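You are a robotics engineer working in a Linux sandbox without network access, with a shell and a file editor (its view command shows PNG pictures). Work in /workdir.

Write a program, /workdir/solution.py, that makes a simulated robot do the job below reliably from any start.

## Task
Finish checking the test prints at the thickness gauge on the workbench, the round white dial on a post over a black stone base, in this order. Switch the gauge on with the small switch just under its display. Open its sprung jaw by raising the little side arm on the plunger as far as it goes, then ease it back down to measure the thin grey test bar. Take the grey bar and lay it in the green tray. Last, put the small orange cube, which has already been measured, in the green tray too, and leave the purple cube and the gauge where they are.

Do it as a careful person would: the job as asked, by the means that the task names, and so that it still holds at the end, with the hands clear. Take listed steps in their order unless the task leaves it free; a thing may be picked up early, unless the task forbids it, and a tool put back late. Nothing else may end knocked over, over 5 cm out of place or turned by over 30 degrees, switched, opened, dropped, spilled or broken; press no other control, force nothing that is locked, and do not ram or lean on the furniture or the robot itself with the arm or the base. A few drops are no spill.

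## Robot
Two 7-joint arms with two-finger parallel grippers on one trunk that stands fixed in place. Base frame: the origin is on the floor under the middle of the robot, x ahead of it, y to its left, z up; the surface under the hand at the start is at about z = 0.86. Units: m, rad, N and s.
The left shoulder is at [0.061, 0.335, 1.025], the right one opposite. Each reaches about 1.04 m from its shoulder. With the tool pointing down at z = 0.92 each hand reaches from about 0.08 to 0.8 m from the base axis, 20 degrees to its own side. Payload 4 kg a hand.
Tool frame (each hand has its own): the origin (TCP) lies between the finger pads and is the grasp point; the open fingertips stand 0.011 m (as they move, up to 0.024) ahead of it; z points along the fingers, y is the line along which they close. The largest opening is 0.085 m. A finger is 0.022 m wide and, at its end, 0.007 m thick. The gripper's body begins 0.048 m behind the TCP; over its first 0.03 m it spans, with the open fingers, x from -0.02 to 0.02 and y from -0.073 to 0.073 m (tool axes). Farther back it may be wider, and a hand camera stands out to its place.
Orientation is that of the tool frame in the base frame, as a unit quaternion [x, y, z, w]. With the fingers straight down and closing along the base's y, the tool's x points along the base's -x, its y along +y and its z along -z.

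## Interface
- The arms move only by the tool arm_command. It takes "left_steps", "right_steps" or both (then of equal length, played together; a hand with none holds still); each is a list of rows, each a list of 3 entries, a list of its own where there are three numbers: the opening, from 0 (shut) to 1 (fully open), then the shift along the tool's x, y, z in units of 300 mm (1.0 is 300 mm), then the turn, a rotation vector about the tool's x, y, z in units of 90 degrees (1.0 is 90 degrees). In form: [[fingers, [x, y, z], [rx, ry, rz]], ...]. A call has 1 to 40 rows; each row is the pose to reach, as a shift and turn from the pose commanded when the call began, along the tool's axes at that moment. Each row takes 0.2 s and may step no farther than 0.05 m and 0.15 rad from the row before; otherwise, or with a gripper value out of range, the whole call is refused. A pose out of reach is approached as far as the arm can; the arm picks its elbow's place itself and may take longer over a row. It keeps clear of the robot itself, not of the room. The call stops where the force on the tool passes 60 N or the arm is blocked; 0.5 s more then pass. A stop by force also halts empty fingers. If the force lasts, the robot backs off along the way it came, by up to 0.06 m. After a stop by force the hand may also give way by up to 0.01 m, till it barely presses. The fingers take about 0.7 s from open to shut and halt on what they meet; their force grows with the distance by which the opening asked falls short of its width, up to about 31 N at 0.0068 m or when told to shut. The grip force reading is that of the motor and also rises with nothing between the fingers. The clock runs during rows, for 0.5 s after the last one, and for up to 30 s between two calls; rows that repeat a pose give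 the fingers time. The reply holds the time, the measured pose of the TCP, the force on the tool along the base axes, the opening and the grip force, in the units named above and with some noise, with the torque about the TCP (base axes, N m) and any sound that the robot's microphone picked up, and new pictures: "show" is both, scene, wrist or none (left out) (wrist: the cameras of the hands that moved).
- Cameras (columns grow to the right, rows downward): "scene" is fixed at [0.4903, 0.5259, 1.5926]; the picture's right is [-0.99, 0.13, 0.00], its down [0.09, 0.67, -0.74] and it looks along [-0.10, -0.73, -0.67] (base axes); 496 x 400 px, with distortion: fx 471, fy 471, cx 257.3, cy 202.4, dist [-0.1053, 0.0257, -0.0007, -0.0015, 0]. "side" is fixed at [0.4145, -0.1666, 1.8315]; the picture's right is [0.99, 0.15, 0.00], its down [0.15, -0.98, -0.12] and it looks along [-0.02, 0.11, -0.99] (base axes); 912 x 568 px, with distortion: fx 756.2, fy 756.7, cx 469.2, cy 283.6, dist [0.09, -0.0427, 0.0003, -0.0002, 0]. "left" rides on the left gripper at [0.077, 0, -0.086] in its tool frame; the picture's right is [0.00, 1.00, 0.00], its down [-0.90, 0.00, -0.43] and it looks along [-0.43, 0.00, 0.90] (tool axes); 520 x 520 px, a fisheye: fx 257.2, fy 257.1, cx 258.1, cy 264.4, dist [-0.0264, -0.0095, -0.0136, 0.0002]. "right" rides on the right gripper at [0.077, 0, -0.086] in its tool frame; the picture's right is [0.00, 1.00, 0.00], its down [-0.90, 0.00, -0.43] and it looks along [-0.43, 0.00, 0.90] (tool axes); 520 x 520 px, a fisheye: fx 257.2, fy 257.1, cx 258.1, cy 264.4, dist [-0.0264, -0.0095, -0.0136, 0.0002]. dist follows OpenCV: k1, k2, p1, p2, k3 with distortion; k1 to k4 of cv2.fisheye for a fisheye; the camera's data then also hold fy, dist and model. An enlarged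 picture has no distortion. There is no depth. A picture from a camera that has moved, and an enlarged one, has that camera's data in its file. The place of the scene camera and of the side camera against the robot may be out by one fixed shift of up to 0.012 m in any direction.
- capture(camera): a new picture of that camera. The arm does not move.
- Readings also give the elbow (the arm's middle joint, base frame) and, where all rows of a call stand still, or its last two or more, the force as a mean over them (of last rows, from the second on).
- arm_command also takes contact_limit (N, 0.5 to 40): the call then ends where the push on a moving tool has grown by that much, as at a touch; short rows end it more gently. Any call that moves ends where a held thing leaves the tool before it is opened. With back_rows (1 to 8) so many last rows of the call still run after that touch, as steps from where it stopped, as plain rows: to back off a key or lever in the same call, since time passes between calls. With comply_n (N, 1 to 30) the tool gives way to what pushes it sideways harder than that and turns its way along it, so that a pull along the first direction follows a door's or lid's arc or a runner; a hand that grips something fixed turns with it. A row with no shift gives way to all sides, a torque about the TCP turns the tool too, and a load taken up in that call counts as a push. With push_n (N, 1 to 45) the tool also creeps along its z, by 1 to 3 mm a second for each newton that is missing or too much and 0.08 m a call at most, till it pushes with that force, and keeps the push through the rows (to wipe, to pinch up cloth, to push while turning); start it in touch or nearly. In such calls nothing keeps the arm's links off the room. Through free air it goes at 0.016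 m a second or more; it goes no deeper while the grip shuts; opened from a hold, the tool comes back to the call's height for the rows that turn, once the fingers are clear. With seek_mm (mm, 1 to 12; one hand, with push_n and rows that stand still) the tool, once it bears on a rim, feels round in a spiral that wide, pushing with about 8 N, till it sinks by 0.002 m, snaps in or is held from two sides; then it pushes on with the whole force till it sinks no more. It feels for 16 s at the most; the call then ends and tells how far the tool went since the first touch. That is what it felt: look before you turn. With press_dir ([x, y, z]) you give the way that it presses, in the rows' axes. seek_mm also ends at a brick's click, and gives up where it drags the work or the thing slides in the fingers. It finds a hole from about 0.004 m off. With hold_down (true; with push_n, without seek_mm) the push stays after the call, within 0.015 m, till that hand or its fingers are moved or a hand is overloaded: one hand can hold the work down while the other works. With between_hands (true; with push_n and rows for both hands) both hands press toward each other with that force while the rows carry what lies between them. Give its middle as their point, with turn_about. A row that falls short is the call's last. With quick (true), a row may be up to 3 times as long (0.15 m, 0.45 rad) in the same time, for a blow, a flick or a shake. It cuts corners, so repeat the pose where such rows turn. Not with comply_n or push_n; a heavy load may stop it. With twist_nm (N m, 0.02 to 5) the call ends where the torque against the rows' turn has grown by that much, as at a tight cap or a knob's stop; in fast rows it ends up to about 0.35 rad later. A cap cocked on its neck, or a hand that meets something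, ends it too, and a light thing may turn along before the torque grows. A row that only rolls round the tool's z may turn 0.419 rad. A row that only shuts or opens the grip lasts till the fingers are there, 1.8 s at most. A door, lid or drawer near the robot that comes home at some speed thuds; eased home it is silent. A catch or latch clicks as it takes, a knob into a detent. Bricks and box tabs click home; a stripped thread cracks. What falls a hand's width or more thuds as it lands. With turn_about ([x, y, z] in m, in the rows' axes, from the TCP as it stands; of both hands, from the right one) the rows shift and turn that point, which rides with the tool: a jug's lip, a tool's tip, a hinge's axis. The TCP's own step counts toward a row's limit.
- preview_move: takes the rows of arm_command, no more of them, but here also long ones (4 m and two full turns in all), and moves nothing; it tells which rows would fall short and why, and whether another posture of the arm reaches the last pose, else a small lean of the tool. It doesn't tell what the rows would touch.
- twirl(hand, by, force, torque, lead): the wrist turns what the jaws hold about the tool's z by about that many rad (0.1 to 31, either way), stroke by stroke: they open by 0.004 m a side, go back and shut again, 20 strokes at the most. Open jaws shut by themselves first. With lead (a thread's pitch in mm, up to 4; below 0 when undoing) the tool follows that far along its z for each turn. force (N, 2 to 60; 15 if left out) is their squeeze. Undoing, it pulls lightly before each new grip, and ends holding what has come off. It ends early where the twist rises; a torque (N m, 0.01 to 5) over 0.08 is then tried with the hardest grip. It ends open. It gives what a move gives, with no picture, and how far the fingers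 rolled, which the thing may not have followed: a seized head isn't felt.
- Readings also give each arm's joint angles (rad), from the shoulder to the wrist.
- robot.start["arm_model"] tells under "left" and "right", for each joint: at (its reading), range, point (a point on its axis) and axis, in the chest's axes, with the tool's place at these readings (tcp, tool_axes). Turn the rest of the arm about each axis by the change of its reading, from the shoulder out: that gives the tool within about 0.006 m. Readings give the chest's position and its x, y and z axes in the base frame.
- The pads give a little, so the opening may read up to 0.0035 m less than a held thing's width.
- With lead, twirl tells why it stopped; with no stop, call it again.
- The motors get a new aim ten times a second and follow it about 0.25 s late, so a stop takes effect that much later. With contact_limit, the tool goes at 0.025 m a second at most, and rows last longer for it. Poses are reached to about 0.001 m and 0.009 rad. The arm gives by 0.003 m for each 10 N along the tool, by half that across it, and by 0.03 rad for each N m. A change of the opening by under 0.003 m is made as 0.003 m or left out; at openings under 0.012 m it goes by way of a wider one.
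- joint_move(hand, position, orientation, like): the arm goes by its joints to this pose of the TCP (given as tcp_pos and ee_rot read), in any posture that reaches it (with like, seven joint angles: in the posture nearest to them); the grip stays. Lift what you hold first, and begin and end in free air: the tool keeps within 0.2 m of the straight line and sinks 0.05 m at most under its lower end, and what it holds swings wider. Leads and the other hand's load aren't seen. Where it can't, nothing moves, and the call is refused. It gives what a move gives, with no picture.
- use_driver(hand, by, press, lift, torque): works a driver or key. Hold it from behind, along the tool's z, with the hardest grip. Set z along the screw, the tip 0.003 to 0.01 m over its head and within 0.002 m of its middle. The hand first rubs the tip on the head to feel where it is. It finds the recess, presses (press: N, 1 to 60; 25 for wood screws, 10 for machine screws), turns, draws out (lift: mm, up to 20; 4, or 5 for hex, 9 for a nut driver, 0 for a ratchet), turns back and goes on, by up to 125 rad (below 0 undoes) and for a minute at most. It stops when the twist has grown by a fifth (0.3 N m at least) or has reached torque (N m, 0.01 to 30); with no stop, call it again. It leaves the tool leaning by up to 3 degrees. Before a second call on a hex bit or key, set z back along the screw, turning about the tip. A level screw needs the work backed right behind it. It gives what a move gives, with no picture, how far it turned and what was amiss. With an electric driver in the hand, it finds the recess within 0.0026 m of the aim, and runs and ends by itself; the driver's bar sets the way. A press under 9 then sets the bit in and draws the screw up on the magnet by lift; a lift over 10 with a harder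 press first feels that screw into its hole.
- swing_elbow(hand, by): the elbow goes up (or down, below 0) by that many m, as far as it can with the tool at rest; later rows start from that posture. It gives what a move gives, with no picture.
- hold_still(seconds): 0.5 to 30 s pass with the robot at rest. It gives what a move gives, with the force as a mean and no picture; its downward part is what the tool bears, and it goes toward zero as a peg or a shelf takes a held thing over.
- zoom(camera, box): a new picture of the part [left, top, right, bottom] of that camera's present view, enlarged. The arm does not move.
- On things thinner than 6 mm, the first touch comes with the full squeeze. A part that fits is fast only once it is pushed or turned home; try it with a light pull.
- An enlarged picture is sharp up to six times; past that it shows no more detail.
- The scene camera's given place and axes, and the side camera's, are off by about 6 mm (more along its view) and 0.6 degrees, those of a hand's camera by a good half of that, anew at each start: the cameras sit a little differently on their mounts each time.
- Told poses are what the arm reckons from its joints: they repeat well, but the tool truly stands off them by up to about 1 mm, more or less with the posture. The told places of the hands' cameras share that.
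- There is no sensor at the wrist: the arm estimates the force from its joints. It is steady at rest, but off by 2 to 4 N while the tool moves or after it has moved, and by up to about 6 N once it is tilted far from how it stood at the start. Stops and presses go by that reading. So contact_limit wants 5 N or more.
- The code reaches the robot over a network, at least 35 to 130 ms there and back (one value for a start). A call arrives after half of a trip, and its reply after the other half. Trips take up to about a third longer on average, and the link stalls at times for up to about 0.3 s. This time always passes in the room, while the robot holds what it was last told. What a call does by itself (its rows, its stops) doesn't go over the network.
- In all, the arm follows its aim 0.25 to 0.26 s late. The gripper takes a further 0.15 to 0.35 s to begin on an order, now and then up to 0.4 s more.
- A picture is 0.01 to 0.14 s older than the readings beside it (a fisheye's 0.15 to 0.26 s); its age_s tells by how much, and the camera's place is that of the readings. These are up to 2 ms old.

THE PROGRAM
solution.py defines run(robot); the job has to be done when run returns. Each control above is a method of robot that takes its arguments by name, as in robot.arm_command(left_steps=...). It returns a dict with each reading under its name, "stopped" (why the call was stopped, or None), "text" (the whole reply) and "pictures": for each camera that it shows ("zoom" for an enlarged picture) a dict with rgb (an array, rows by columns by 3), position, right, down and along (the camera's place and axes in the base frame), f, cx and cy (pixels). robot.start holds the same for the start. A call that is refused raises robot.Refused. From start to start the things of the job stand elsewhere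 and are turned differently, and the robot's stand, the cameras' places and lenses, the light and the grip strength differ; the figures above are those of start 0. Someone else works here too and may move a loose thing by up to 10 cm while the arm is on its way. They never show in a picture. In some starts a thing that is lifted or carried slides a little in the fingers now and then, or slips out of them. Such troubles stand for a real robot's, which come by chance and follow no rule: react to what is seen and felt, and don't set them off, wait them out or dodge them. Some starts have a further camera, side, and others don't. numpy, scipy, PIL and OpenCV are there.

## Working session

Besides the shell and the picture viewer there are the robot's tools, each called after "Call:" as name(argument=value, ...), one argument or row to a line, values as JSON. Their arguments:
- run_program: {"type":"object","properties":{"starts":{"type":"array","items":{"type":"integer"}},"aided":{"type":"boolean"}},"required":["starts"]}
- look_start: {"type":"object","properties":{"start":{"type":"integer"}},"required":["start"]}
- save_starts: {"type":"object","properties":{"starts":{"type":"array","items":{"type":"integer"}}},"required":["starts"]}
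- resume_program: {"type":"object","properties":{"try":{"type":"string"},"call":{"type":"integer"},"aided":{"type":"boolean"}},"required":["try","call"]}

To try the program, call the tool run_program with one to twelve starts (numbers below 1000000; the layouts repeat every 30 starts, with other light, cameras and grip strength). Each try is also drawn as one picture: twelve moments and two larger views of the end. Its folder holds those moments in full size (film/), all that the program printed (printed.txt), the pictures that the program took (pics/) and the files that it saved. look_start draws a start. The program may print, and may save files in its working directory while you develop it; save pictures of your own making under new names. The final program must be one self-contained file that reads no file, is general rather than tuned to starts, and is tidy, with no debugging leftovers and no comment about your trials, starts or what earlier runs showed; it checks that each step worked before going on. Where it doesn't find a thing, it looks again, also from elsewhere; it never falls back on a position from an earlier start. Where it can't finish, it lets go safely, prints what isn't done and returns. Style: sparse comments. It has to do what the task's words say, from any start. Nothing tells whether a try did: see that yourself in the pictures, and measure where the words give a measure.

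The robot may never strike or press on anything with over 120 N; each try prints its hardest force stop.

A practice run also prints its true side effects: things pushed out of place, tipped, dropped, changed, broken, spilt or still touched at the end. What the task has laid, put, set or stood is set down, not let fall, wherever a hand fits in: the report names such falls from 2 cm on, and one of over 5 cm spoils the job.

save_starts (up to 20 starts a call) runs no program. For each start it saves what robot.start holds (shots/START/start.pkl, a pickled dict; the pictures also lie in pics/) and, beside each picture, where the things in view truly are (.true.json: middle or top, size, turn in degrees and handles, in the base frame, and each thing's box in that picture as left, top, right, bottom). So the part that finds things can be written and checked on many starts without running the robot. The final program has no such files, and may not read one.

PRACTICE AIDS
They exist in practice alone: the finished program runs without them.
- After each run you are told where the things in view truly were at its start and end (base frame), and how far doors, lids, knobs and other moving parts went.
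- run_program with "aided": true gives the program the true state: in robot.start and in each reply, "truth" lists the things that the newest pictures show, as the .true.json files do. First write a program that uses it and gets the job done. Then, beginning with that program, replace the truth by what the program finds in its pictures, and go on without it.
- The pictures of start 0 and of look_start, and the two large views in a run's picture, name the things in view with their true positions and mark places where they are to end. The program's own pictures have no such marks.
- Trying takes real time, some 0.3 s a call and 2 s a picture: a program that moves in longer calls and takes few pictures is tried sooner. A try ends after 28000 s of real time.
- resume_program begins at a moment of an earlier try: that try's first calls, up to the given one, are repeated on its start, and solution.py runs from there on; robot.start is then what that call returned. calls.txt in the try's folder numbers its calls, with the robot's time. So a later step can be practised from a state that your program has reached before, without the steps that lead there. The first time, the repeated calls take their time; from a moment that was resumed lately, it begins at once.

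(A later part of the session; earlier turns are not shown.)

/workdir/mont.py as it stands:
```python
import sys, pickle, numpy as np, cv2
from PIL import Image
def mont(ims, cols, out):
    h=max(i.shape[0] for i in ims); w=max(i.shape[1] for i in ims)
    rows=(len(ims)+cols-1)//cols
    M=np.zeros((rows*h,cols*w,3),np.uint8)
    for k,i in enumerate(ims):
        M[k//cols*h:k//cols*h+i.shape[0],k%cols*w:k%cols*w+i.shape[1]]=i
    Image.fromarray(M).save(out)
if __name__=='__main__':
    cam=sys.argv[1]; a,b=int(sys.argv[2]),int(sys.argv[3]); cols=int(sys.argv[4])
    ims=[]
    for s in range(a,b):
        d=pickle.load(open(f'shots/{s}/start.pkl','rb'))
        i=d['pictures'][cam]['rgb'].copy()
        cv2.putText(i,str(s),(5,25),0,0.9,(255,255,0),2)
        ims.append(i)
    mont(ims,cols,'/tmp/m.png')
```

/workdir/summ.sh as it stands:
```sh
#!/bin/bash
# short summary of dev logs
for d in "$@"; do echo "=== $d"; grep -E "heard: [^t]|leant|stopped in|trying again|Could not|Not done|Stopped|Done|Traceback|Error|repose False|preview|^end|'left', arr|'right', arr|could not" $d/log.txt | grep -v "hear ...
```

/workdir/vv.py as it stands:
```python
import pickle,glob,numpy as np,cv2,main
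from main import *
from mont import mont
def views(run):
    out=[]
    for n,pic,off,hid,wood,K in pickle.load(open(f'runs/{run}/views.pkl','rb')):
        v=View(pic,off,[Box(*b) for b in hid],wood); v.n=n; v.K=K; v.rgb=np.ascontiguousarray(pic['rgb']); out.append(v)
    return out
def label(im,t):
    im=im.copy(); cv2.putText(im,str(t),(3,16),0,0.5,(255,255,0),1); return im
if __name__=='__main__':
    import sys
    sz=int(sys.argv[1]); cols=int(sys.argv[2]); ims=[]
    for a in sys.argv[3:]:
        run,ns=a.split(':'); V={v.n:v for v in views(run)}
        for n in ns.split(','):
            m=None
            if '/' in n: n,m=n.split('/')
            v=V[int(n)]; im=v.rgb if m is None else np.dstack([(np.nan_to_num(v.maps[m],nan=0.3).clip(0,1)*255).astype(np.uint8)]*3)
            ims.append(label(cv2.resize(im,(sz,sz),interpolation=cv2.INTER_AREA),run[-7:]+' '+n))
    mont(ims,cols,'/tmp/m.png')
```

Call:
run_program(
  starts=[62,63,64,66,67,68,69,75,77,84],
  aided=true,
)

```text
start 62: the program ran to its end; ended at 235 s after 137 calls; force stops 0; side effects: none; picture: runs/022_start62/film.png
truly, at the start (base frame, m): thickness gauge power switch middle [0.688, -0.07, 1.026], turned to -24.0 degrees (shut -24.0, open 24.0); thickness gauge lifter middle [0.715, -0.091, 0.96], slid to 0.0115 (shut 0.0, open 0.05); printed test bar middle [0.691, -0.075, 0.901], turned 180.0 degrees; done tray top [0.312, 0.064, 0.863], turned -80.0 degrees; test cube middle [0.591, 0.219, 0.872], turned -113.0 degrees; spool roller middle [0.516, -0.2, 0.869], turned -94.0 degrees; test cube middle [0.497, -0.07, 0.872], turned -90.0 degrees; spool roller middle [0.519, -0.275, 0.869], turned -96.0 degrees; done tray middle [0.312, 0.064,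 0.885], turned -80.0 degrees; arbor press ram middle [0.72, -0.3, 1.123], slid to -0.0 (shut 0.0, open 0.07); spool roller middle [0.53, -0.35, 0.869], turned -85.0 degrees; drone battery middle [0.495, 0.13, 0.873], turned -90.0 degrees; drone battery middle [0.493, 0.195, 0.873], turned -88.0 degrees; drone battery middle [0.481, 0.26, 0.873], turned -82.0 degrees; thickness gauge middle [0.74, -0.07, 0.98], turned -90.0 degrees; drone battery charger power switch middle [0.653, 0.102, 0.883], turned to -24.0 degrees (shut -24.0, open 24.0)
truly, at the end (base frame, m): thickness gauge power switch middle [0.688, -0.07, 1.036], turned to 24.0 degrees (shut -24.0, open 24.0); thickness gauge lifter middle [0.715, -0.091, 0.949], slid to -0.0 (shut 0.0, open 0.05); printed test bar middle [0.334, 0.032, 0.869], turned 175.0 degrees; done tray top [0.312, 0.064, 0.863], turned -80.0 degrees; test cube middle [0.304, 0.09, 0.875], turned -125.0 degrees; done tray middle [0.312, 0.064, 0.885], turned -80.0 degrees; drone battery middle [0.493, 0.195, 0.873], turned -88.0 degrees; drone battery middle [0.495, 0.13, 0.873], turned -90.0 degrees; drone battery middle [0.481, 0.26, 0.873], turned -82.0 degrees; spool roller middle [0.516, -0.2, 0.869], turned -94.0 degrees; test cube middle [0.497, -0.07, 0.872], turned -90.0 degrees; arbor press ram middle [0.72, -0.3, 1.123], slid to -0.0 (shut 0.0, open 0.07); spool roller middle [0.519, -0.275, 0.869], turned -96.0 degrees; spool roller middle [0.53, -0.35, 0.869], turned -85.0 degrees
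truly, parts that move: thickness gauge power switch turns from -24 (shut) to 24 (open) degrees: -24 at the start, -24 to 24 on the way, 24 at the end; thickness gauge lifter slides from 0 (shut) to 50 (open) mm: 11.5 at the start, -0 to 50 on the way, -0 at the end; arbor press ram slides from 0 (shut) to 70 (open) mm: -0 at the start, -0 to -0 on the way, -0 at the end; drone battery charger power switch turns from -24 (shut) to 24 (open) degrees: -24 at the start, -24 to -24 on the way, -24 at the end; arbor press lever turns from 0 (shut) to 95 (open) degrees: -0 at the start, -0 to -0 on the way, -0 at the end; wire drawer slides from 0 (shut) to 340 (open) mm: 0 at the start, 0 to 0 on the way, 0 at the end; servos drawer slides from 0 (shut) to 340 (open) mm: 0 at the start, 0 to 0 on the way, 0 at the end; board test jig pin plate slides from 0 (shut) to 70 (open) mm: -0 at the start, -0 to -0 on the way, -0 at the end

start 63: the program ran to its end; ended at 205 s after 126 calls; force stops 0; side effects: none; picture: runs/022_start63/film.png
truly, at the start (base frame, m): thickness gauge power switch middle [0.688, -0.07, 1.026], turned to -24.0 degrees (shut -24.0, open 24.0); thickness gauge lifter middle [0.715, -0.091, 0.96], slid to 0.0115 (shut 0.0, open 0.05); printed test bar middle [0.691, -0.075, 0.901], turned 180.0 degrees; done tray top [0.327, 0.19, 0.863], turned 11.0 degrees; test cube middle [0.523, 0.07, 0.872], turned 20.0 degrees; spool roller middle [0.516, -0.2, 0.869], turned -94.0 degrees; test cube middle [0.54, -0.032, 0.872], turned -90.0 degrees; spool roller middle [0.519, -0.275, 0.869], turned -96.0 degrees; arbor press ram middle [0.72, -0.3, 1.123], slid to -0.0 (shut 0.0, open 0.07); done tray middle [0.327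, 0.19, 0.885], turned 11.0 degrees; spool roller middle [0.53, -0.35, 0.869], turned -85.0 degrees; drone battery middle [0.538, 0.168, 0.873], turned -90.0 degrees; thickness gauge middle [0.74, -0.07, 0.98], turned -90.0 degrees; drone battery middle [0.536, 0.233, 0.873], turned -88.0 degrees; drone battery middle [0.524, 0.298, 0.873], turned -82.0 degrees; drone battery charger power switch middle [0.653, 0.102, 0.883], turned to -24.0 degrees (shut -24.0, open 24.0)
truly, at the end (base frame, m): thickness gauge power switch middle [0.688, -0.07, 1.036], turned to 24.0 degrees (shut -24.0, open 24.0); thickness gauge lifter middle [0.715, -0.091, 0.949], slid to -0.0 (shut 0.0, open 0.05); printed test bar middle [0.355, 0.188, 0.869], turned -79.0 degrees; done tray top [0.327, 0.19, 0.863], turned 11.0 degrees; test cube middle [0.294, 0.181, 0.875], turned 11.0 degrees; done tray middle [0.327, 0.19, 0.885], turned 11.0 degrees; spool roller middle [0.516, -0.2, 0.869], turned -94.0 degrees; drone battery middle [0.538, 0.168, 0.873], turned -90.0 degrees; drone battery middle [0.536, 0.233, 0.873], turned -88.0 degrees; arbor press ram middle [0.72, -0.3, 1.123], slid to -0.0 (shut 0.0, open 0.07); spool roller middle [0.519, -0.275, 0.869], turned -96.0 degrees; drone battery middle [0.524, 0.298, 0.873], turned -82.0 degrees; test cube middle [0.54, -0.032, 0.872], turned -90.0 degrees; spool roller middle [0.53, -0.35, 0.869], turned -85.0 degrees
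truly, parts that move: thickness gauge power switch turns from -24 (shut) to 24 (open) degrees: -24 at the start, -24 to 24 on the way, 24 at the end; thickness gauge lifter slides from 0 (shut) to 50 (open) mm: 11.5 at the start, -0 to 50 on the way, -0 at the end; arbor press ram slides from 0 (shut) to 70 (open) mm: -0 at the start, -0 to -0 on the way, -0 at the end; drone battery charger power switch turns from -24 (shut) to 24 (open) degrees: -24 at the start, -24 to -24 on the way, -24 at the end; arbor press lever turns from 0 (shut) to 95 (open) degrees: -0 at the start, -0 to -0 on the way, -0 at the end

start 64: the program ran to its end; ended at 218 s after 128 calls; force stops 0; side effects: none; picture: runs/022_start64/film.png
truly, at the start (base frame, m): thickness gauge power switch middle [0.688, -0.07, 1.026], turned to -24.0 degrees (shut -24.0, open 24.0); thickness gauge lifter middle [0.715, -0.091, 0.96], slid to 0.0115 (shut 0.0, open 0.05); printed test bar middle [0.691, -0.075, 0.901], turned 180.0 degrees; done tray top [0.303, 0.256, 0.863], turned -26.0 degrees; test cube middle [0.492, 0.134, 0.872], turned -29.0 degrees; done tray middle [0.303, 0.256, 0.885], turned -26.0 degrees; drone battery middle [0.567, 0.195, 0.873], turned -88.0 degrees; drone battery middle [0.555, 0.26, 0.873], turned -82.0 degrees; drone battery middle [0.568, 0.13, 0.873], turned -90.0 degrees; drone battery charger power switch middle [0.653, 0.102, 0.883], turned to -24.0 degrees (shut -24.0, open 24.0); finished sensor board middle [0.547, 0.4, 0.864], turned -85.0 degrees; spool roller middle [0.516, -0.2, 0.869], turned -94.0 degrees; test cube middle [0.57, -0.07, 0.872], turned -90.0 degrees; drone battery charger middle [0.74, 0.18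, 0.889], turned -90.0 degrees; spool roller middle [0.52, -0.275, 0.869], turned -96.0 degrees; finished sensor board middle [0.528, 0.485, 0.864], turned -79.0 degrees
truly, at the end (base frame, m): thickness gauge power switch middle [0.688, -0.07, 1.036], turned to 24.0 degrees (shut -24.0, open 24.0); thickness gauge lifter middle [0.715, -0.091, 0.949], slid to -0.0 (shut 0.0, open 0.05); printed test bar middle [0.328, 0.239, 0.869], turned -117.0 degrees; done tray top [0.303, 0.256, 0.863], turned -26.0 degrees; test cube middle [0.368, 0.221, 0.875], turned -25.0 degrees; done tray middle [0.303, 0.256, 0.885], turned -26.0 degrees; spool roller middle [0.516, -0.2, 0.869], turned -94.0 degrees; arbor press ram middle [0.72, -0.3, 1.123], slid to -0.0 (shut 0.0, open 0.07); spool roller middle [0.52, -0.275, 0.869], turned -96.0 degrees; drone battery middle [0.567, 0.195, 0.873], turned -88.0 degrees; drone battery middle [0.555, 0.26, 0.873], turned -82.0 degrees; drone battery middle [0.568, 0.13, 0.873], turned -90.0 degrees; test cube middle [0.57, -0.07, 0.872], turned -90.0 degrees; spool roller middle [0.53, -0.35, 0.869], turned -85.0 degrees
truly, parts that move: thickness gauge power switch turns from -24 (shut) to 24 (open) degrees: -24 at the start, -24 to 24 on the way, 24 at the end; thickness gauge lifter slides from 0 (shut) to 50 (open) mm: 11.5 at the start, -0 to 50 on the way, -0 at the end; drone battery charger power switch turns from -24 (shut) to 24 (open) degrees: -24 at the start, -24 to -24 on the way, -24 at the end; arbor press ram slides from 0 (shut) to 70 (open) mm: -0 at the start, -0 to -0 on the way, -0 at the end; arbor press lever turns from 0 (shut) to 95 (open) degrees: -0 at the start, -0 to -0 on the way, -0 at the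 end; board test jig pin plate slides from 0 (shut) to 70 (open) mm: -0 at the start, -0 to -0 on the way, -0 at the end

start 66: the program ran to its end; ended at 225 s after 140 calls; force stops 0; side effects: none; picture: runs/022_start66/film.png
truly, at the start (base frame, m): thickness gauge power switch middle [0.738, -0.07, 1.026], turned to -24.0 degrees (shut -24.0, open 24.0); thickness gauge lifter middle [0.765, -0.091, 0.96], slid to 0.0115 (shut 0.0, open 0.05); printed test bar middle [0.741, -0.075, 0.901], turned 180.0 degrees; done tray top [0.367, -0.084, 0.863], turned 114.0 degrees; test cube middle [0.551, 0.061, 0.872], turned 57.0 degrees; done tray middle [0.367, -0.084, 0.885], turned 114.0 degrees; spool roller middle [0.566, -0.2, 0.869], turned -94.0 degrees; spool roller middle [0.57, -0.275, 0.869], turned -96.0 degrees; test cube middle [0.529, -0.07, 0.872], turned -90.0 degrees; spool roller middle [0.58, -0.35, 0.869], turned -85.0 degrees; drone battery middle [0.527, 0.13, 0.873], turned -90.0 degrees; drone battery middle [0.525, 0.195, 0.873], turned -88.0 degrees; arbor press ram middle [0.77, -0.3, 1.123], slid to -0.0 (shut 0.0, open 0.07); drone battery middle [0.513, 0.26, 0.873], turned -82.0 degrees
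truly, at the end (base frame, m): thickness gauge power switch middle [0.738, -0.07, 1.036], turned to 24.0 degrees (shut -24.0, open 24.0); thickness gauge lifter middle [0.765, -0.091, 0.949], slid to -0.0 (shut 0.0, open 0.05); printed test bar middle [0.375, -0.11, 0.869], turned 114.0 degrees; done tray top [0.367, -0.084, 0.863], turned 114.0 degrees; test cube middle [0.376, -0.032, 0.875], turned 39.0 degrees; done tray middle [0.367, -0.084, 0.885], turned 114.0 degrees; drone battery middle [0.525, 0.195, 0.873], turned -88.0 degrees; drone battery middle [0.513, 0.26, 0.873], turned -82.0 degrees; drone battery middle [0.527, 0.13, 0.873], turned -90.0 degrees; test cube middle [0.529, -0.07, 0.872], turned -90.0 degrees; spool roller middle [0.566, -0.2, 0.869], turned -94.0 degrees; spool roller middle [0.57, -0.275, 0.869], turned -96.0 degrees; arbor press ram middle [0.77, -0.3, 1.123], slid to -0.0 (shut 0.0, open 0.07); spool roller middle [0.58, -0.35, 0.869], turned -85.0 degrees
truly, parts that move: thickness gauge power switch turns from -24 (shut) to 24 (open) degrees: -24 at the start, -24 to 24 on the way, 24 at the end; thickness gauge lifter slides from 0 (shut) to 50 (open) mm: 11.5 at the start, -0 to 50 on the way, -0 at the end; arbor press ram slides from 0 (shut) to 70 (open) mm: -0 at the start, -0 to -0 on the way, -0 at the end; drone battery charger power switch turns from -24 (shut) to 24 (open) degrees: -24 at the start, -24 to -24 on the way, -24 at the end; arbor press lever turns from 0 (shut) to 95 (open) degrees: -0 at the start, -0 to -0 on the way, -0 at the end; board test jig lever turns from 0 (shut) to 95 (open) degrees: -0 at the start, -0 to -0 on the way, -0 at the end; board test jig pin plate slides from 0 (shut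) to 70 (open) mm: -0 at the start, -0 to -0 on the way, -0 at the end

start 67: the program ran to its end; ended at 210 s after 130 calls; force stops 0; side effects: none; picture: runs/022_start67/film.png
truly, at the start (base frame, m): thickness gauge power switch middle [0.738, -0.07, 1.026], turned to -24.0 degrees (shut -24.0, open 24.0); thickness gauge lifter middle [0.765, -0.091, 0.96], slid to 0.0115 (shut 0.0, open 0.05); printed test bar middle [0.741, -0.075, 0.901], turned 180.0 degrees; done tray top [0.391, 0.2, 0.863], turned 111.0 degrees; test cube middle [0.598, 0.029, 0.872], turned 43.0 degrees; done tray middle [0.391, 0.2, 0.885], turned 111.0 degrees; drone battery middle [0.609, 0.26, 0.873], turned -82.0 degrees; drone battery middle [0.621, 0.195, 0.873], turned -88.0 degrees; drone battery middle [0.623, 0.13, 0.873], turned -90.0 degrees; finished sensor board middle [0.597, 0.4, 0.864], turned -85.0 degrees; drone battery charger power switch middle [0.703, 0.102, 0.883], turned to -24.0 degrees (shut -24.0, open 24.0); spool roller middle [0.566, -0.2, 0.869], turned -94.0 degrees; spool roller middle [0.569, -0.275, 0.869], turned -96.0 degrees; test cube middle [0.625, -0.07, 0.872], turned -90.0 degrees; finished sensor board middle [0.578, 0.485, 0.864], turned -79.0 degrees; drone battery charger middle [0.79, 0.18, 0.889], turned -90.0 degrees
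truly, at the end (base frame, m): thickness gauge power switch middle [0.738, -0.07, 1.036], turned to 24.0 degrees (shut -24.0, open 24.0); thickness gauge lifter middle [0.765, -0.091, 0.949], slid to -0.0 (shut 0.0, open 0.05); printed test bar middle [0.401, 0.168, 0.869], turned -159.0 degrees; done tray top [0.391, 0.2, 0.863], turned 111.0 degrees; test cube middle [0.377, 0.226, 0.875], turned 22.0 degrees; done tray middle [0.391, 0.2, 0.885], turned 111.0 degrees; spool roller middle [0.566, -0.2, 0.869], turned -94.0 degrees; spool roller middle [0.569, -0.275, 0.869], turned -96.0 degrees; drone battery middle [0.621, 0.195, 0.873], turned -88.0 degrees; drone battery middle [0.609, 0.26, 0.873], turned -82.0 degrees; drone battery middle [0.623, 0.13, 0.873], turned -90.0 degrees; arbor press ram middle [0.77, -0.3, 1.123], slid to -0.0 (shut 0.0, open 0.07); spool roller middle [0.58, -0.35, 0.869], turned -85.0 degrees
truly, parts that move: thickness gauge power switch turns from -24 (shut) to 24 (open) degrees: -24 at the start, -24 to 24 on the way, 24 at the end; thickness gauge lifter slides from 0 (shut) to 50 (open) mm: 11.5 at the start, -0 to 50 on the way, -0 at the end; drone battery charger power switch turns from -24 (shut) to 24 (open) degrees: -24 at the start, -24 to -24 on the way, -24 at the end; arbor press ram slides from 0 (shut) to 70 (open) mm: -0 at the start, -0 to -0 on the way, -0 at the end; arbor press lever turns from 0 (shut) to 95 (open) degrees: -0 at the start, -0 to -0 on the way, -0 at the end

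start 68: the program ran to its end; ended at 214 s after 128 calls; force stops 0; side effects: none; picture: runs/022_start68/film.png
truly, at the start (base frame, m): thickness gauge power switch middle [0.688, -0.07, 1.026], turned to -24.0 degrees (shut -24.0, open 24.0); thickness gauge lifter middle [0.715, -0.091, 0.96], slid to 0.0115 (shut 0.0, open 0.05); printed test bar middle [0.691, -0.075, 0.901], turned 180.0 degrees; done tray top [0.29, -0.121, 0.863], turned 114.0 degrees; test cube middle [0.559, -0.077, 0.872], turned 6.0 degrees; drone battery middle [0.475, 0.13, 0.873], turned -90.0 degrees; drone battery middle [0.473, 0.195, 0.873], turned -88.0 degrees; drone battery middle [0.461, 0.26, 0.873], turned -82.0 degrees; spool roller middle [0.52, -0.275, 0.869], turned -96.0 degrees; spool roller middle [0.516, -0.2, 0.869], turned -94.0 degrees; done tray middle [0.29, -0.121, 0.885], turned 114.0 degrees; drone battery charger power switch middle [0.653, 0.102, 0.883], turned to -24.0 degrees (shut -24.0, open 24.0); test cube middle [0.477, -0.07, 0.872], turned -90.0 degrees; spool roller middle [0.53, -0.35, 0.869], turned -85.0 degrees; arbor press ram middle [0.72, -0.3, 1.123], slid to -0.0 (shut 0.0, open 0.07); drone battery charger middle [0.74, 0.18, 0.889], turned -90.0 degrees
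truly, at the end (base frame, m): thickness gauge power switch middle [0.688, -0.07, 1.036], turned to 24.0 degrees (shut -24.0, open 24.0); thickness gauge lifter middle [0.715, -0.091, 0.949], slid to -0.0 (shut 0.0, open 0.05); printed test bar middle [0.299, -0.15, 0.869], turned 115.0 degrees; done tray top [0.29, -0.121, 0.863], turned 114.0 degrees; test cube middle [0.254, -0.089, 0.875], turned 40.0 degrees; done tray middle [0.29, -0.121, 0.885], turned 114.0 degrees; drone battery middle [0.473, 0.195, 0.873], turned -88.0 degrees; drone battery middle [0.475, 0.13, 0.873], turned -90.0 degrees; drone battery middle [0.461, 0.26, 0.873], turned -82.0 degrees; test cube middle [0.477, -0.07, 0.872], turned -90.0 degrees; spool roller middle [0.516, -0.2, 0.869], turned -94.0 degrees; arbor press ram middle [0.72, -0.3, 1.123], slid to -0.0 (shut 0.0, open 0.07); spool roller middle [0.52, -0.275, 0.869], turned -96.0 degrees; spool roller middle [0.53, -0.35, 0.869], turned -85.0 degrees
truly, parts that move: thickness gauge power switch turns from -24 (shut) to 24 (open) degrees: -24 at the start, -24 to 24 on the way, 24 at the end; thickness gauge lifter slides from 0 (shut) to 50 (open) mm: 11.5 at the start, -0 to 50 on the way, -0 at the end; drone battery charger power switch turns from -24 (shut) to 24 (open) degrees: -24 at the start, -24 to -24 on the way, -24 at the end; arbor press ram slides from 0 (shut) to 70 (open) mm: -0 at the start, -0 to -0 on the way, -0 at the end; wire drawer slides from 0 (shut) to 340 (open) mm: 0 at the start, 0 to 0 on the way, 0 at the end; arbor press lever turns from 0 (shut) to 95 (open) degrees: -0 at the start, -0 to -0 on the way, -0 at the end; servos drawer slides from 0 (shut) to 340 (open) mm: 0 at the start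, 0 to 0 on the way, 0 at the end; hot ends drawer slides from 0 (shut) to 340 (open) mm: 0 at the start, 0 to 0 on the way, 0 at the end

start 69: the program ran to its end; ended at 211 s after 127 calls; force stops 0; side effects: none; picture: runs/022_start69/film.png
truly, at the start (base frame, m): thickness gauge power switch middle [0.738, -0.02, 1.026], turned to -24.0 degrees (shut -24.0, open 24.0); thickness gauge lifter middle [0.765, -0.041, 0.96], slid to 0.0115 (shut 0.0, open 0.05); printed test bar middle [0.741, -0.025, 0.901], turned 180.0 degrees; done tray top [0.373, -0.027, 0.863], turned 134.0 degrees; test cube middle [0.644, -0.15, 0.872], turned -139.0 degrees; done tray middle [0.373, -0.027, 0.885], turned 134.0 degrees; spool roller middle [0.566, -0.15, 0.869], turned -94.0 degrees; spool roller middle [0.569, -0.225, 0.869], turned -96.0 degrees; test cube middle [0.59, -0.052, 0.872], turned -90.0 degrees; drone battery middle [0.588, 0.148, 0.873], turned -90.0 degrees; spool roller middle [0.58, -0.3, 0.869], turned -85.0 degrees; drone battery middle [0.586, 0.213, 0.873], turned -88.0 degrees; drone battery middle [0.574, 0.278, 0.873], turned -82.0 degrees; wire drawer middle [0.418, -0.13, 0.739], slid to 0.0 (shut 0.0, open 0.34); arbor press ram middle [0.77, -0.25, 1.123], slid to -0.0 (shut 0.0, open 0.07)
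truly, at the end (base frame, m): thickness gauge power switch middle [0.738, -0.02, 1.036], turned to 24.0 degrees (shut -24.0, open 24.0); thickness gauge lifter middle [0.765, -0.041, 0.949], slid to -0.0 (shut 0.0, open 0.05); printed test bar middle [0.393, -0.05, 0.869], turned 134.0 degrees; done tray top [0.373, -0.027, 0.863], turned 134.0 degrees; test cube middle [0.33, 0.016, 0.875], turned -106.0 degrees; done tray middle [0.373, -0.027, 0.885], turned 134.0 degrees; spool roller middle [0.566, -0.15, 0.869], turned -94.0 degrees; spool roller middle [0.569, -0.225, 0.869], turned -96.0 degrees; drone battery middle [0.586, 0.213, 0.873], turned -88.0 degrees; drone battery middle [0.588, 0.148, 0.873], turned -90.0 degrees; drone battery middle [0.574, 0.278, 0.873], turned -82.0 degrees; arbor press ram middle [0.77, -0.25, 1.123], slid to -0.0 (shut 0.0, open 0.07); spool roller middle [0.58, -0.3, 0.869], turned -85.0 degrees; test cube middle [0.59, -0.052, 0.872], turned -90.0 degrees
truly, parts that move: thickness gauge power switch turns from -24 (shut) to 24 (open) degrees: -24 at the start, -24 to 24 on the way, 24 at the end; thickness gauge lifter slides from 0 (shut) to 50 (open) mm: 11.5 at the start, -0 to 50 on the way, -0 at the end; wire drawer slides from 0 (shut) to 340 (open) mm: 0 at the start, 0 to 0 on the way, 0 at the end; arbor press ram slides from 0 (shut) to 70 (open) mm: -0 at the start, -0 to -0 on the way, -0 at the end; drone battery charger power switch turns from -24 (shut) to 24 (open) degrees: -24 at the start, -24 to -24 on the way, -24 at the end; arbor press lever turns from 0 (shut) to 95 (open) degrees: -0 at the start, -0 to -0 on the way, -0 at the end; servos drawer slides from 0 (shut) to 340 (open) mm: 0 at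 the start, 0 to 0 on the way, 0 at the end

start 75: the program ran to its end; ended at 212 s after 130 calls; force stops 0; side effects: none; picture: runs/022_start75/film.png
truly, at the start (base frame, m): thickness gauge power switch middle [0.738, -0.07, 1.026], turned to -24.0 degrees (shut -24.0, open 24.0); thickness gauge lifter middle [0.765, -0.091, 0.96], slid to 0.0115 (shut 0.0, open 0.05); printed test bar middle [0.741, -0.075, 0.901], turned 180.0 degrees; done tray top [0.492, 0.144, 0.863], turned 92.0 degrees; test cube middle [0.573, -0.113, 0.872], turned -162.0 degrees; done tray middle [0.492, 0.144, 0.885], turned 92.0 degrees; drone battery middle [0.659, 0.13, 0.873], turned -90.0 degrees; drone battery middle [0.657, 0.195, 0.873], turned -88.0 degrees; drone battery middle [0.645, 0.26, 0.873], turned -82.0 degrees; drone battery charger power switch middle [0.703, 0.102, 0.883], turned to -24.0 degrees (shut -24.0, open 24.0); test cube middle [0.661, -0.07, 0.872], turned -90.0 degrees; spool roller middle [0.566, -0.2, 0.869], turned -94.0 degrees; spool roller middle [0.57, -0.275, 0.869], turned -96.0 degrees; finished sensor board middle [0.597, 0.4, 0.864], turned -85.0 degrees; drone battery charger middle [0.79, 0.18, 0.889], turned -90.0 degrees; spool roller middle [0.58, -0.35, 0.869], turned -85.0 degrees
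truly, at the end (base frame, m): thickness gauge power switch middle [0.738, -0.07, 1.036], turned to 24.0 degrees (shut -24.0, open 24.0); thickness gauge lifter middle [0.765, -0.091, 0.949], slid to -0.0 (shut 0.0, open 0.05); printed test bar middle [0.491, 0.11, 0.869], turned -178.0 degrees; done tray top [0.492, 0.144, 0.863], turned 92.0 degrees; test cube middle [0.481, 0.063, 0.875], turned -179.0 degrees; done tray middle [0.492, 0.144, 0.885], turned 92.0 degrees; spool roller middle [0.566, -0.2, 0.869], turned -94.0 degrees; spool roller middle [0.57, -0.275, 0.869], turned -96.0 degrees; arbor press ram middle [0.77, -0.3, 1.123], slid to -0.0 (shut 0.0, open 0.07); spool roller middle [0.58, -0.35, 0.869], turned -85.0 degrees
truly, parts that move: thickness gauge power switch turns from -24 (shut) to 24 (open) degrees: -24 at the start, -24 to 24 on the way, 24 at the end; thickness gauge lifter slides from 0 (shut) to 50 (open) mm: 11.5 at the start, -0 to 50 on the way, -0 at the end; drone battery charger power switch turns from -24 (shut) to 24 (open) degrees: -24 at the start, -24 to -24 on the way, -24 at the end; arbor press ram slides from 0 (shut) to 70 (open) mm: -0 at the start, -0 to -0 on the way, -0 at the end; arbor press lever turns from 0 (shut) to 95 (open) degrees: -0 at the start, -0 to -0 on the way, -0 at the end

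start 77: the program ran to its end; ended at 666 s after 454 calls; force stops 0; side effects: none; picture: runs/022_start77/film.png
truly, at the start (base frame, m): thickness gauge power switch middle [0.688, -0.02, 1.026], turned to -24.0 degrees (shut -24.0, open 24.0); thickness gauge lifter middle [0.715, -0.041, 0.96], slid to 0.0115 (shut 0.0, open 0.05); printed test bar middle [0.691, -0.025, 0.901], turned 180.0 degrees; done tray top [0.298, 0.345, 0.863], turned 19.0 degrees; test cube middle [0.498, 0.024, 0.872], turned 69.0 degrees; spool roller middle [0.516, -0.15, 0.869], turned -94.0 degrees; spool roller middle [0.519, -0.225, 0.869], turned -96.0 degrees; done tray middle [0.298, 0.345, 0.885], turned 19.0 degrees; test cube middle [0.54, 0.01, 0.872], turned -90.0 degrees; drone battery middle [0.538, 0.21, 0.873], turned -90.0 degrees; drone battery middle [0.536, 0.275, 0.873], turned -88.0 degrees; spool roller middle [0.53, -0.3, 0.869], turned -85.0 degrees; arbor press ram middle [0.72, -0.25, 1.123], slid to -0.0 (shut 0.0, open 0.07); drone battery middle [0.524, 0.34, 0.873], turned -82.0 degrees; drone battery charger power switch middle [0.653, 0.152, 0.883], turned to -24.0 degrees (shut -24.0, open 24.0)
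truly, at the end (base frame, m): thickness gauge power switch middle [0.688, -0.02, 1.036], turned to 24.0 degrees (shut -24.0, open 24.0); thickness gauge lifter middle [0.715, -0.041, 0.949], slid to -0.0 (shut 0.0, open 0.05); printed test bar middle [0.323, 0.369, 0.869], turned -71.0 degrees; done tray top [0.298, 0.345, 0.863], turned 19.0 degrees; test cube middle [0.404, 0.339, 0.875], turned 28.0 degrees; arbor press ram middle [0.72, -0.25, 1.123], slid to -0.0 (shut 0.0, open 0.07); spool roller middle [0.516, -0.15, 0.869], turned -94.0 degrees; done tray middle [0.298, 0.345, 0.885], turned 19.0 degrees; spool roller middle [0.519, -0.225, 0.869], turned -96.0 degrees; drone battery middle [0.538, 0.21, 0.873], turned -90.0 degrees; drone battery middle [0.536, 0.275, 0.873], turned -88.0 degrees; spool roller middle [0.53, -0.3, 0.869], turned -85.0 degrees; drone battery middle [0.524, 0.34, 0.873], turned -82.0 degrees; test cube middle [0.54, 0.01, 0.872], turned -90.0 degrees; arbor press lever middle [0.769, -0.325, 1.259], turned to -0.0 degrees (shut 0.0, open 95.0); drone battery charger power switch middle [0.653, 0.152, 0.883], turned to -24.0 degrees (shut -24.0, open 24.0)
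truly, parts that move: thickness gauge power switch turns from -24 (shut) to 24 (open) degrees: -24 at the start, -24 to 24 on the way, 24 at the end; thickness gauge lifter slides from 0 (shut) to 50 (open) mm: 11.5 at the start, -0 to 50 on the way, -0 at the end; arbor press ram slides from 0 (shut) to 70 (open) mm: -0 at the start, -0 to -0 on the way, -0 at the end; drone battery charger power switch turns from -24 (shut) to 24 (open) degrees: -24 at the start, -24 to -24 on the way, -24 at the end; arbor press lever turns from 0 (shut) to 95 (open) degrees: -0 at the start, -0 to -0 on the way, -0 at the end; board test jig pin plate slides from 0 (shut) to 70 (open) mm: -0 at the start, -0 to -0 on the way, -0 at the end; board test jig flash button slides from 0 (shut) to 3 (open) mm: -0 at the start, -0 to -0 on the way, -0 at the end

start 84: the program ran to its end; ended at 225 s after 131 calls; force stops 0; side effects: none; picture: runs/022_start84/film.png
truly, at the start (base frame, m): thickness gauge power switch middle [0.688, -0.07, 1.026], turned to -24.0 degrees (shut -24.0, open 24.0); thickness gauge lifter middle [0.715, -0.091, 0.96], slid to 0.0115 (shut 0.0, open 0.05); printed test bar middle [0.691, -0.075, 0.901], turned 180.0 degrees; done tray top [0.358, 0.33, 0.863], turned -116.0 degrees; test cube middle [0.568, -0.132, 0.872], turned -49.0 degrees; spool roller middle [0.516, -0.2, 0.869], turned -94.0 degrees; done tray middle [0.358, 0.33, 0.885], turned -116.0 degrees; test cube middle [0.604, -0.07, 0.872], turned -90.0 degrees; spool roller middle [0.519, -0.275, 0.869], turned -96.0 degrees; drone battery middle [0.6, 0.195, 0.873], turned -88.0 degrees; drone battery middle [0.588, 0.26, 0.873], turned -82.0 degrees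; drone battery middle [0.602, 0.13, 0.873], turned -90.0 degrees; arbor press ram middle [0.72, -0.3, 1.123], slid to -0.0 (shut 0.0, open 0.07); drone battery charger power switch middle [0.653, 0.102, 0.883], turned to -24.0 degrees (shut -24.0, open 24.0); spool roller middle [0.53, -0.35, 0.869], turned -85.0 degrees; finished sensor board middle [0.547, 0.4, 0.864], turned -85.0 degrees
truly, at the end (base frame, m): thickness gauge power switch middle [0.688, -0.07, 1.036], turned to 24.0 degrees (shut -24.0, open 24.0); thickness gauge lifter middle [0.715, -0.091, 0.949], slid to -0.0 (shut 0.0, open 0.05); printed test bar middle [0.369, 0.351, 0.869], turned -118.0 degrees; done tray top [0.358, 0.33, 0.863], turned -116.0 degrees; test cube middle [0.336, 0.253, 0.875], turned -117.0 degrees; done tray middle [0.358, 0.33, 0.885], turned -116.0 degrees; spool roller middle [0.516, -0.2, 0.869], turned -94.0 degrees; arbor press ram middle [0.72, -0.3, 1.123], slid to -0.0 (shut 0.0, open 0.07); spool roller middle [0.519, -0.275, 0.869], turned -96.0 degrees; drone battery middle [0.6, 0.195, 0.873], turned -88.0 degrees; drone battery middle [0.588, 0.26, 0.873], turned -82.0 degrees; drone battery middle [0.602, 0.13, 0.873], turned -90.0 degrees; spool roller middle [0.53, -0.35, 0.869], turned -85.0 degrees; test cube middle [0.604, -0.07, 0.872], turned -90.0 degrees
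truly, parts that move: thickness gauge power switch turns from -24 (shut) to 24 (open) degrees: -24 at the start, -24 to 24 on the way, 24 at the end; thickness gauge lifter slides from 0 (shut) to 50 (open) mm: 11.5 at the start, -0 to 50 on the way, -0 at the end; arbor press ram slides from 0 (shut) to 70 (open) mm: -0 at the start, -0 to -0 on the way, -0 at the end; drone battery charger power switch turns from -24 (shut) to 24 (open) degrees: -24 at the start, -24 to -24 on the way, -24 at the end; arbor press lever turns from 0 (shut) to 95 (open) degrees: -0 at the start, -0 to -0 on the way, -0 at the end; blue parts cabinet bottom row fourth drawer slides from 0 (shut) to 100 (open) mm: -0 at the start, -0 to -0 on the way, -0 at the end; board test jig pin plate slides from 0 (shut) to 70 (open) mm: -0 at the start, -0 to -0 on the way, -0 at the end; board test jig flash button slides from 0 (shut) to 3 (open) mm: -0 at the start, -0 to -0 on the way, -0 at the end
```

```bash
cd /workdir; ./summ.sh runs/022_* | grep -v "^   -> "; for d in runs/022_*; do grep -E "moved (printed|orange)" $d/log.txt | grep -o "moved [a-z]*\|tilt [0-9]*" | paste - - | tac | sort -u -k2,2 | tr '\n' ' '; echo; done
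```

```text
=== runs/022_start62
Done: the gauge is on, the bar is measured, and bar and cube lie in the tray.
end 137 232.5
=== runs/022_start63
Done: the gauge is on, the bar is measured, and bar and cube lie in the tray.
end 126 202.5
=== runs/022_start64
Done: the gauge is on, the bar is measured, and bar and cube lie in the tray.
end 128 215.3
=== runs/022_start66
Done: the gauge is on, the bar is measured, and bar and cube lie in the tray.
end 140 222.8
=== runs/022_start67
Done: the gauge is on, the bar is measured, and bar and cube lie in the tray.
end 130 207.8
=== runs/022_start68
Done: the gauge is on, the bar is measured, and bar and cube lie in the tray.
end 128 212.2
=== runs/022_start69
Done: the gauge is on, the bar is measured, and bar and cube lie in the tray.
end 127 208.0
=== runs/022_start75
Done: the gauge is on, the bar is measured, and bar and cube lie in the tray.
end 130 209.7
=== runs/022_start77
   [106] preview left hand would fall short: row 13, 14 (row 13: joint 6, 7 at its end (1 is at the shoulder); short by 0.027 m and 1.71 rad; another posture of the arm reaches the last pose
   [107] preview left hand would fall short: row 13, 14 (row 13: joint 6, 7 at its end (1 is at the shoulder); short by 0.028 m and 1.745 rad; another posture of the arm reaches the last pos
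   [108] preview left hand would fall short: row 11, 12, 13, 14 (row 11: joint 6, 7 at its end (1 is at the shoulder); short by 0.025 m and 1.623 rad; another posture of the arm reaches the 
   [111] preview right hand would fall short: row 13, 14 (row 13: the arm would meet the other arm; short by 0.056 m and 0.087 rad; no clear posture reaches the last pose from here; it does 
   [112] preview right hand would fall short: row 13, 14 (row 13: the arm would meet the other arm; short by 0.056 m and 0.017 rad; no clear posture reaches the last pose from here; it does 
   [113] preview right hand would fall short: row 13, 14 (row 13: the arm would meet the other arm; short by 0.051 m and 0.14 rad; no clear posture reaches the last pose from here; it does w
orange cube: the fingers did not get the orange cube; trying again
   [149] arm_command stopped in row 12 (left hand): the held thing left the tool; the commanded pose is now the []
orange cube: it slipped out of the fingers; trying again
orange cube: no way to take the orange cube was found; trying again
orange cube: no way to take the orange cube was found; trying again
orange cube: no way to take the orange cube was found; trying again
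orange cube: no way to take the orange cube was found; trying again
orange cube: no way to take the orange cube was found; trying again
orange cube: no way to take the orange cube was found; trying again
orange cube: no way to take the orange cube was found; trying again
Could not put the orange cube in the tray: no way to take the orange cube was found.
orange cube: no way to take the orange cube was found; trying again
orange cube: no way to take the orange cube was found; trying again
orange cube: no way to take the orange cube was found; trying again
orange cube: no way to take the orange cube was found; trying again
orange cube: no way to take the orange cube was found; trying again
orange cube: no way to take the orange cube was found; trying again
orange cube: no way to take the orange cube was found; trying again
orange cube: no way to take the orange cube was found; trying again
orange cube: no way to take the orange cube was found; trying again
Could not put the orange cube in the tray: no way to take the orange cube was found.
orange cube: no way to take the orange cube was found; trying again
orange cube: no way to take the orange cube was found; trying again
orange cube: no way to take the orange cube was found; trying again
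orange cube: no way to take the orange cube was found; trying again
orange cube: no way to take the orange cube was found; trying again
orange cube: no way to take the orange cube was found; trying again
orange cube: no way to take the orange cube was found; trying again
orange cube: no way to take the orange cube was found; trying again
orange cube: no way to take the orange cube was found; trying again
Could not put the orange cube in the tray: no way to take the orange cube was found.
Not done: put the orange cube in the tray; check that both lie in the tray.
end 454 666.1
=== runs/022_start84
   [104] preview right hand would fall short: row 11, 12 (row 11: the arm would meet the other arm; short by 0.024 m and 0.07 rad; another posture of the arm reaches the last pose)
   [105] preview right hand would fall short: row 10, 11 (row 10: the arm would meet the other arm; short by 0.011 m and 0.017 rad; another posture of the arm reaches the last pose)
   [115] preview right hand would fall short: row 5, 6 (row 5: the arm would meet the other arm; short by 0.026 m and 0.07 rad; another posture of the arm reaches the last pose)
   [116] preview right hand would fall short: row 4, 5 (row 4: the arm would meet the other arm; short by 0.012 m and 0.035 rad; another posture of the arm reaches the last pose)
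Done: the gauge is on, the bar is measured, and bar and cube lie in the tray.
end 131 222.6
moved orange	tilt 1 moved printed	tilt 0 
moved orange	tilt 1 moved printed	tilt 0 
moved orange	tilt 0 moved printed	tilt 0 
moved orange	tilt 0 moved printed	tilt 0 
moved orange	tilt 1 moved printed	tilt 1 
moved orange	tilt 1 moved printed	tilt 0 
moved orange	tilt 0 moved printed	tilt 0 
moved orange	tilt 0 moved printed	tilt 0 
moved orange	tilt 0 moved printed	tilt 1 
moved orange	tilt 0 moved printed	tilt 0 
```

```bash
cd /workdir; sed -n '/put_cube/,$p' runs/022_start77/log.txt | grep -v preview | head -62 | cut -c1-170; python3 vv.py 400 3 022_start77:164,239
```

```text
[94] t=160 put_cube
  [96] search green tray [0.79, 0.5, 0.29, 0.28, 0.07] err [-0.7  1.9  0. ] [-0.  0.  0.]
  [96] search orange cube [0.91, 0.43, 0.41, 0.38, 0.37] err [ 0.9 -0.2  0.5] [5.8 0.  0. ]
[96] t=160 inspect
  [104] search orange cube [0.98, 0.61] err [-0.4 -0.4  3.9] [ 2.4 -2.3 -2.6]
  [104] fit orange cube q 0.96 err [-0.4 -0.4  2.7] [-0.6 -1.  -2.6]
  [104] fit orange cube q 0.97 err [ 0.4 -0.7  1.1] [-0.2  0.   0. ]
[104] t=171 lost_top
    face [0. 0. 1.] [1.0, 0.99]
   -> [] cpu 0.3
[104] t=171 pick
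[104] t=171 plan
   -> ('left', array([159.,   0., -12.,   0.]), array([0.003 , 0.    , 0.0142]), np.float64(0.0159)) cpu 3.2
  [118] fit orange cube q 0.97 err [-2.1 -1.4 -0.4] [0.1 0.  0. ]
   [120] moved orange [0.498, 0.024, 0.872] 69.0 -> [0.524, 0.077, 0.873] 68.0 tilt 0 
   [121] moved orange [0.524, 0.077, 0.873] 68.0 -> [0.54, 0.11, 0.872] 67.0 tilt 0 
orange cube: the fingers did not get the orange cube; trying again
[122] t=192 let_go
  [129] search green tray [0.78, 0.48, 0.34, 0.27, 0.27] err [-1.1  2.8  0. ] [-0.3  0.   0. ]
  [129] search orange cube [0.93, 0.7, 0.48, 0.39, 0.26] err [ 0.5 -0.3  0.9] [  8.9 -13.1  -3.4]
[129] t=205 inspect
  [137] search orange cube [1.0, 0.48] err [ 0.9 -0.1  0.8] [ 1.2 -2.3  2.9]
  [137] fit orange cube q 0.99 err [ 1.1  0.  -0.2] [-0.3 -0.7  1.1]
  [137] fit orange cube q 0.98 err [ 1.1 -0.  -0.8] [0.3 0.  0. ]
[137] t=217 lost_top
    face [0. 0. 1.] [0.98, 0.98]
   -> [] cpu 0.2
[137] t=217 pick
[137] t=217 plan
   -> ('left', array([67.,  0.,  0.,  0.]), array([-0.    ,  0.    ,  0.0124]), np.float64(0.0162)) cpu 1.6
  [142] fit orange cube q 0.99 err [-1.   1.  -1.6] [-0.4  0.   0. ]
   [147] moved orange [0.539, 0.11, 0.873] 67.0 -> [0.539, 0.111, 0.952] 67.0 tilt 0 
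   -> 0.0248 cpu 1.8
[147] t=233 lay
   [149] moved orange [0.539, 0.111, 0.952] 67.0 -> [0.404, 0.339, 0.875] 28.0 tilt 0 
   [149] arm_command stopped in row 12 (left hand): the held thing left the tool; the commanded pose is now the []
orange cube: it slipped out of the fingers; trying again
[149] t=237 let_go
  [156] search green tray [0.78, 0.47, 0.29, 0.26, 0.21] err [-1.4  2.7  0. ] [-0.2  0.   0. ]
  [156] search orange cube [0.85, 0.82, 0.73] err [ 6.5 -1.3 -2. ] [-17.9 -22.9  -6.4]
[156] t=247 inspect
  [164] search orange cube [0.99] err [ 3.9  2.5 -2.8] [  1.1 -15.5  -1.2]
  [164] fit orange cube q 0.98 err [ 4.1  2.  -3.5] [ -0.3 -15.2  -2. ]
  [164] fit orange cube q 0.97 err [ 1.1  0.9 -3.1] [-0.8  0.   0. ]
[164] t=256 lost_top
    face [0. 0. 1.] [0.94, 0.92]
   -> [] cpu 0.2
[164] t=256 pick
[164] t=256 plan
orange cube: no way to take the orange cube was found; trying again
[164] t=256 let_go
  [168] search green tray [0.8, 0.48, 0.44, 0.3, 0.25] err [-1.   2.1  0. ] [-0.  0.  0.]
  [168] search orange cube [0.85, 0.81, 0.75] err [ 4.3 -1.2 -0.6] [-10.6 -17.3  -1.1]
[168] t=262 inspect
  [176] search orange cube [0.92] err [ 2.6  3.  -7.4] [0.8 5.5 6.3]
  [176] fit orange cube q 0.94 err [ 0.9  1.5 -2.6] [-1.   2.3  1.4]
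  [176] fit orange cube q 0.94 err [ 1.   0.9 -2.9] [-0.8  0.   0. ]
[176] t=273 lost_top
    face [0. 0. 1.] [0.93, 0.97]
   -> [] cpu 0.2
[176] t=273 pick
[176] t=273 plan
```

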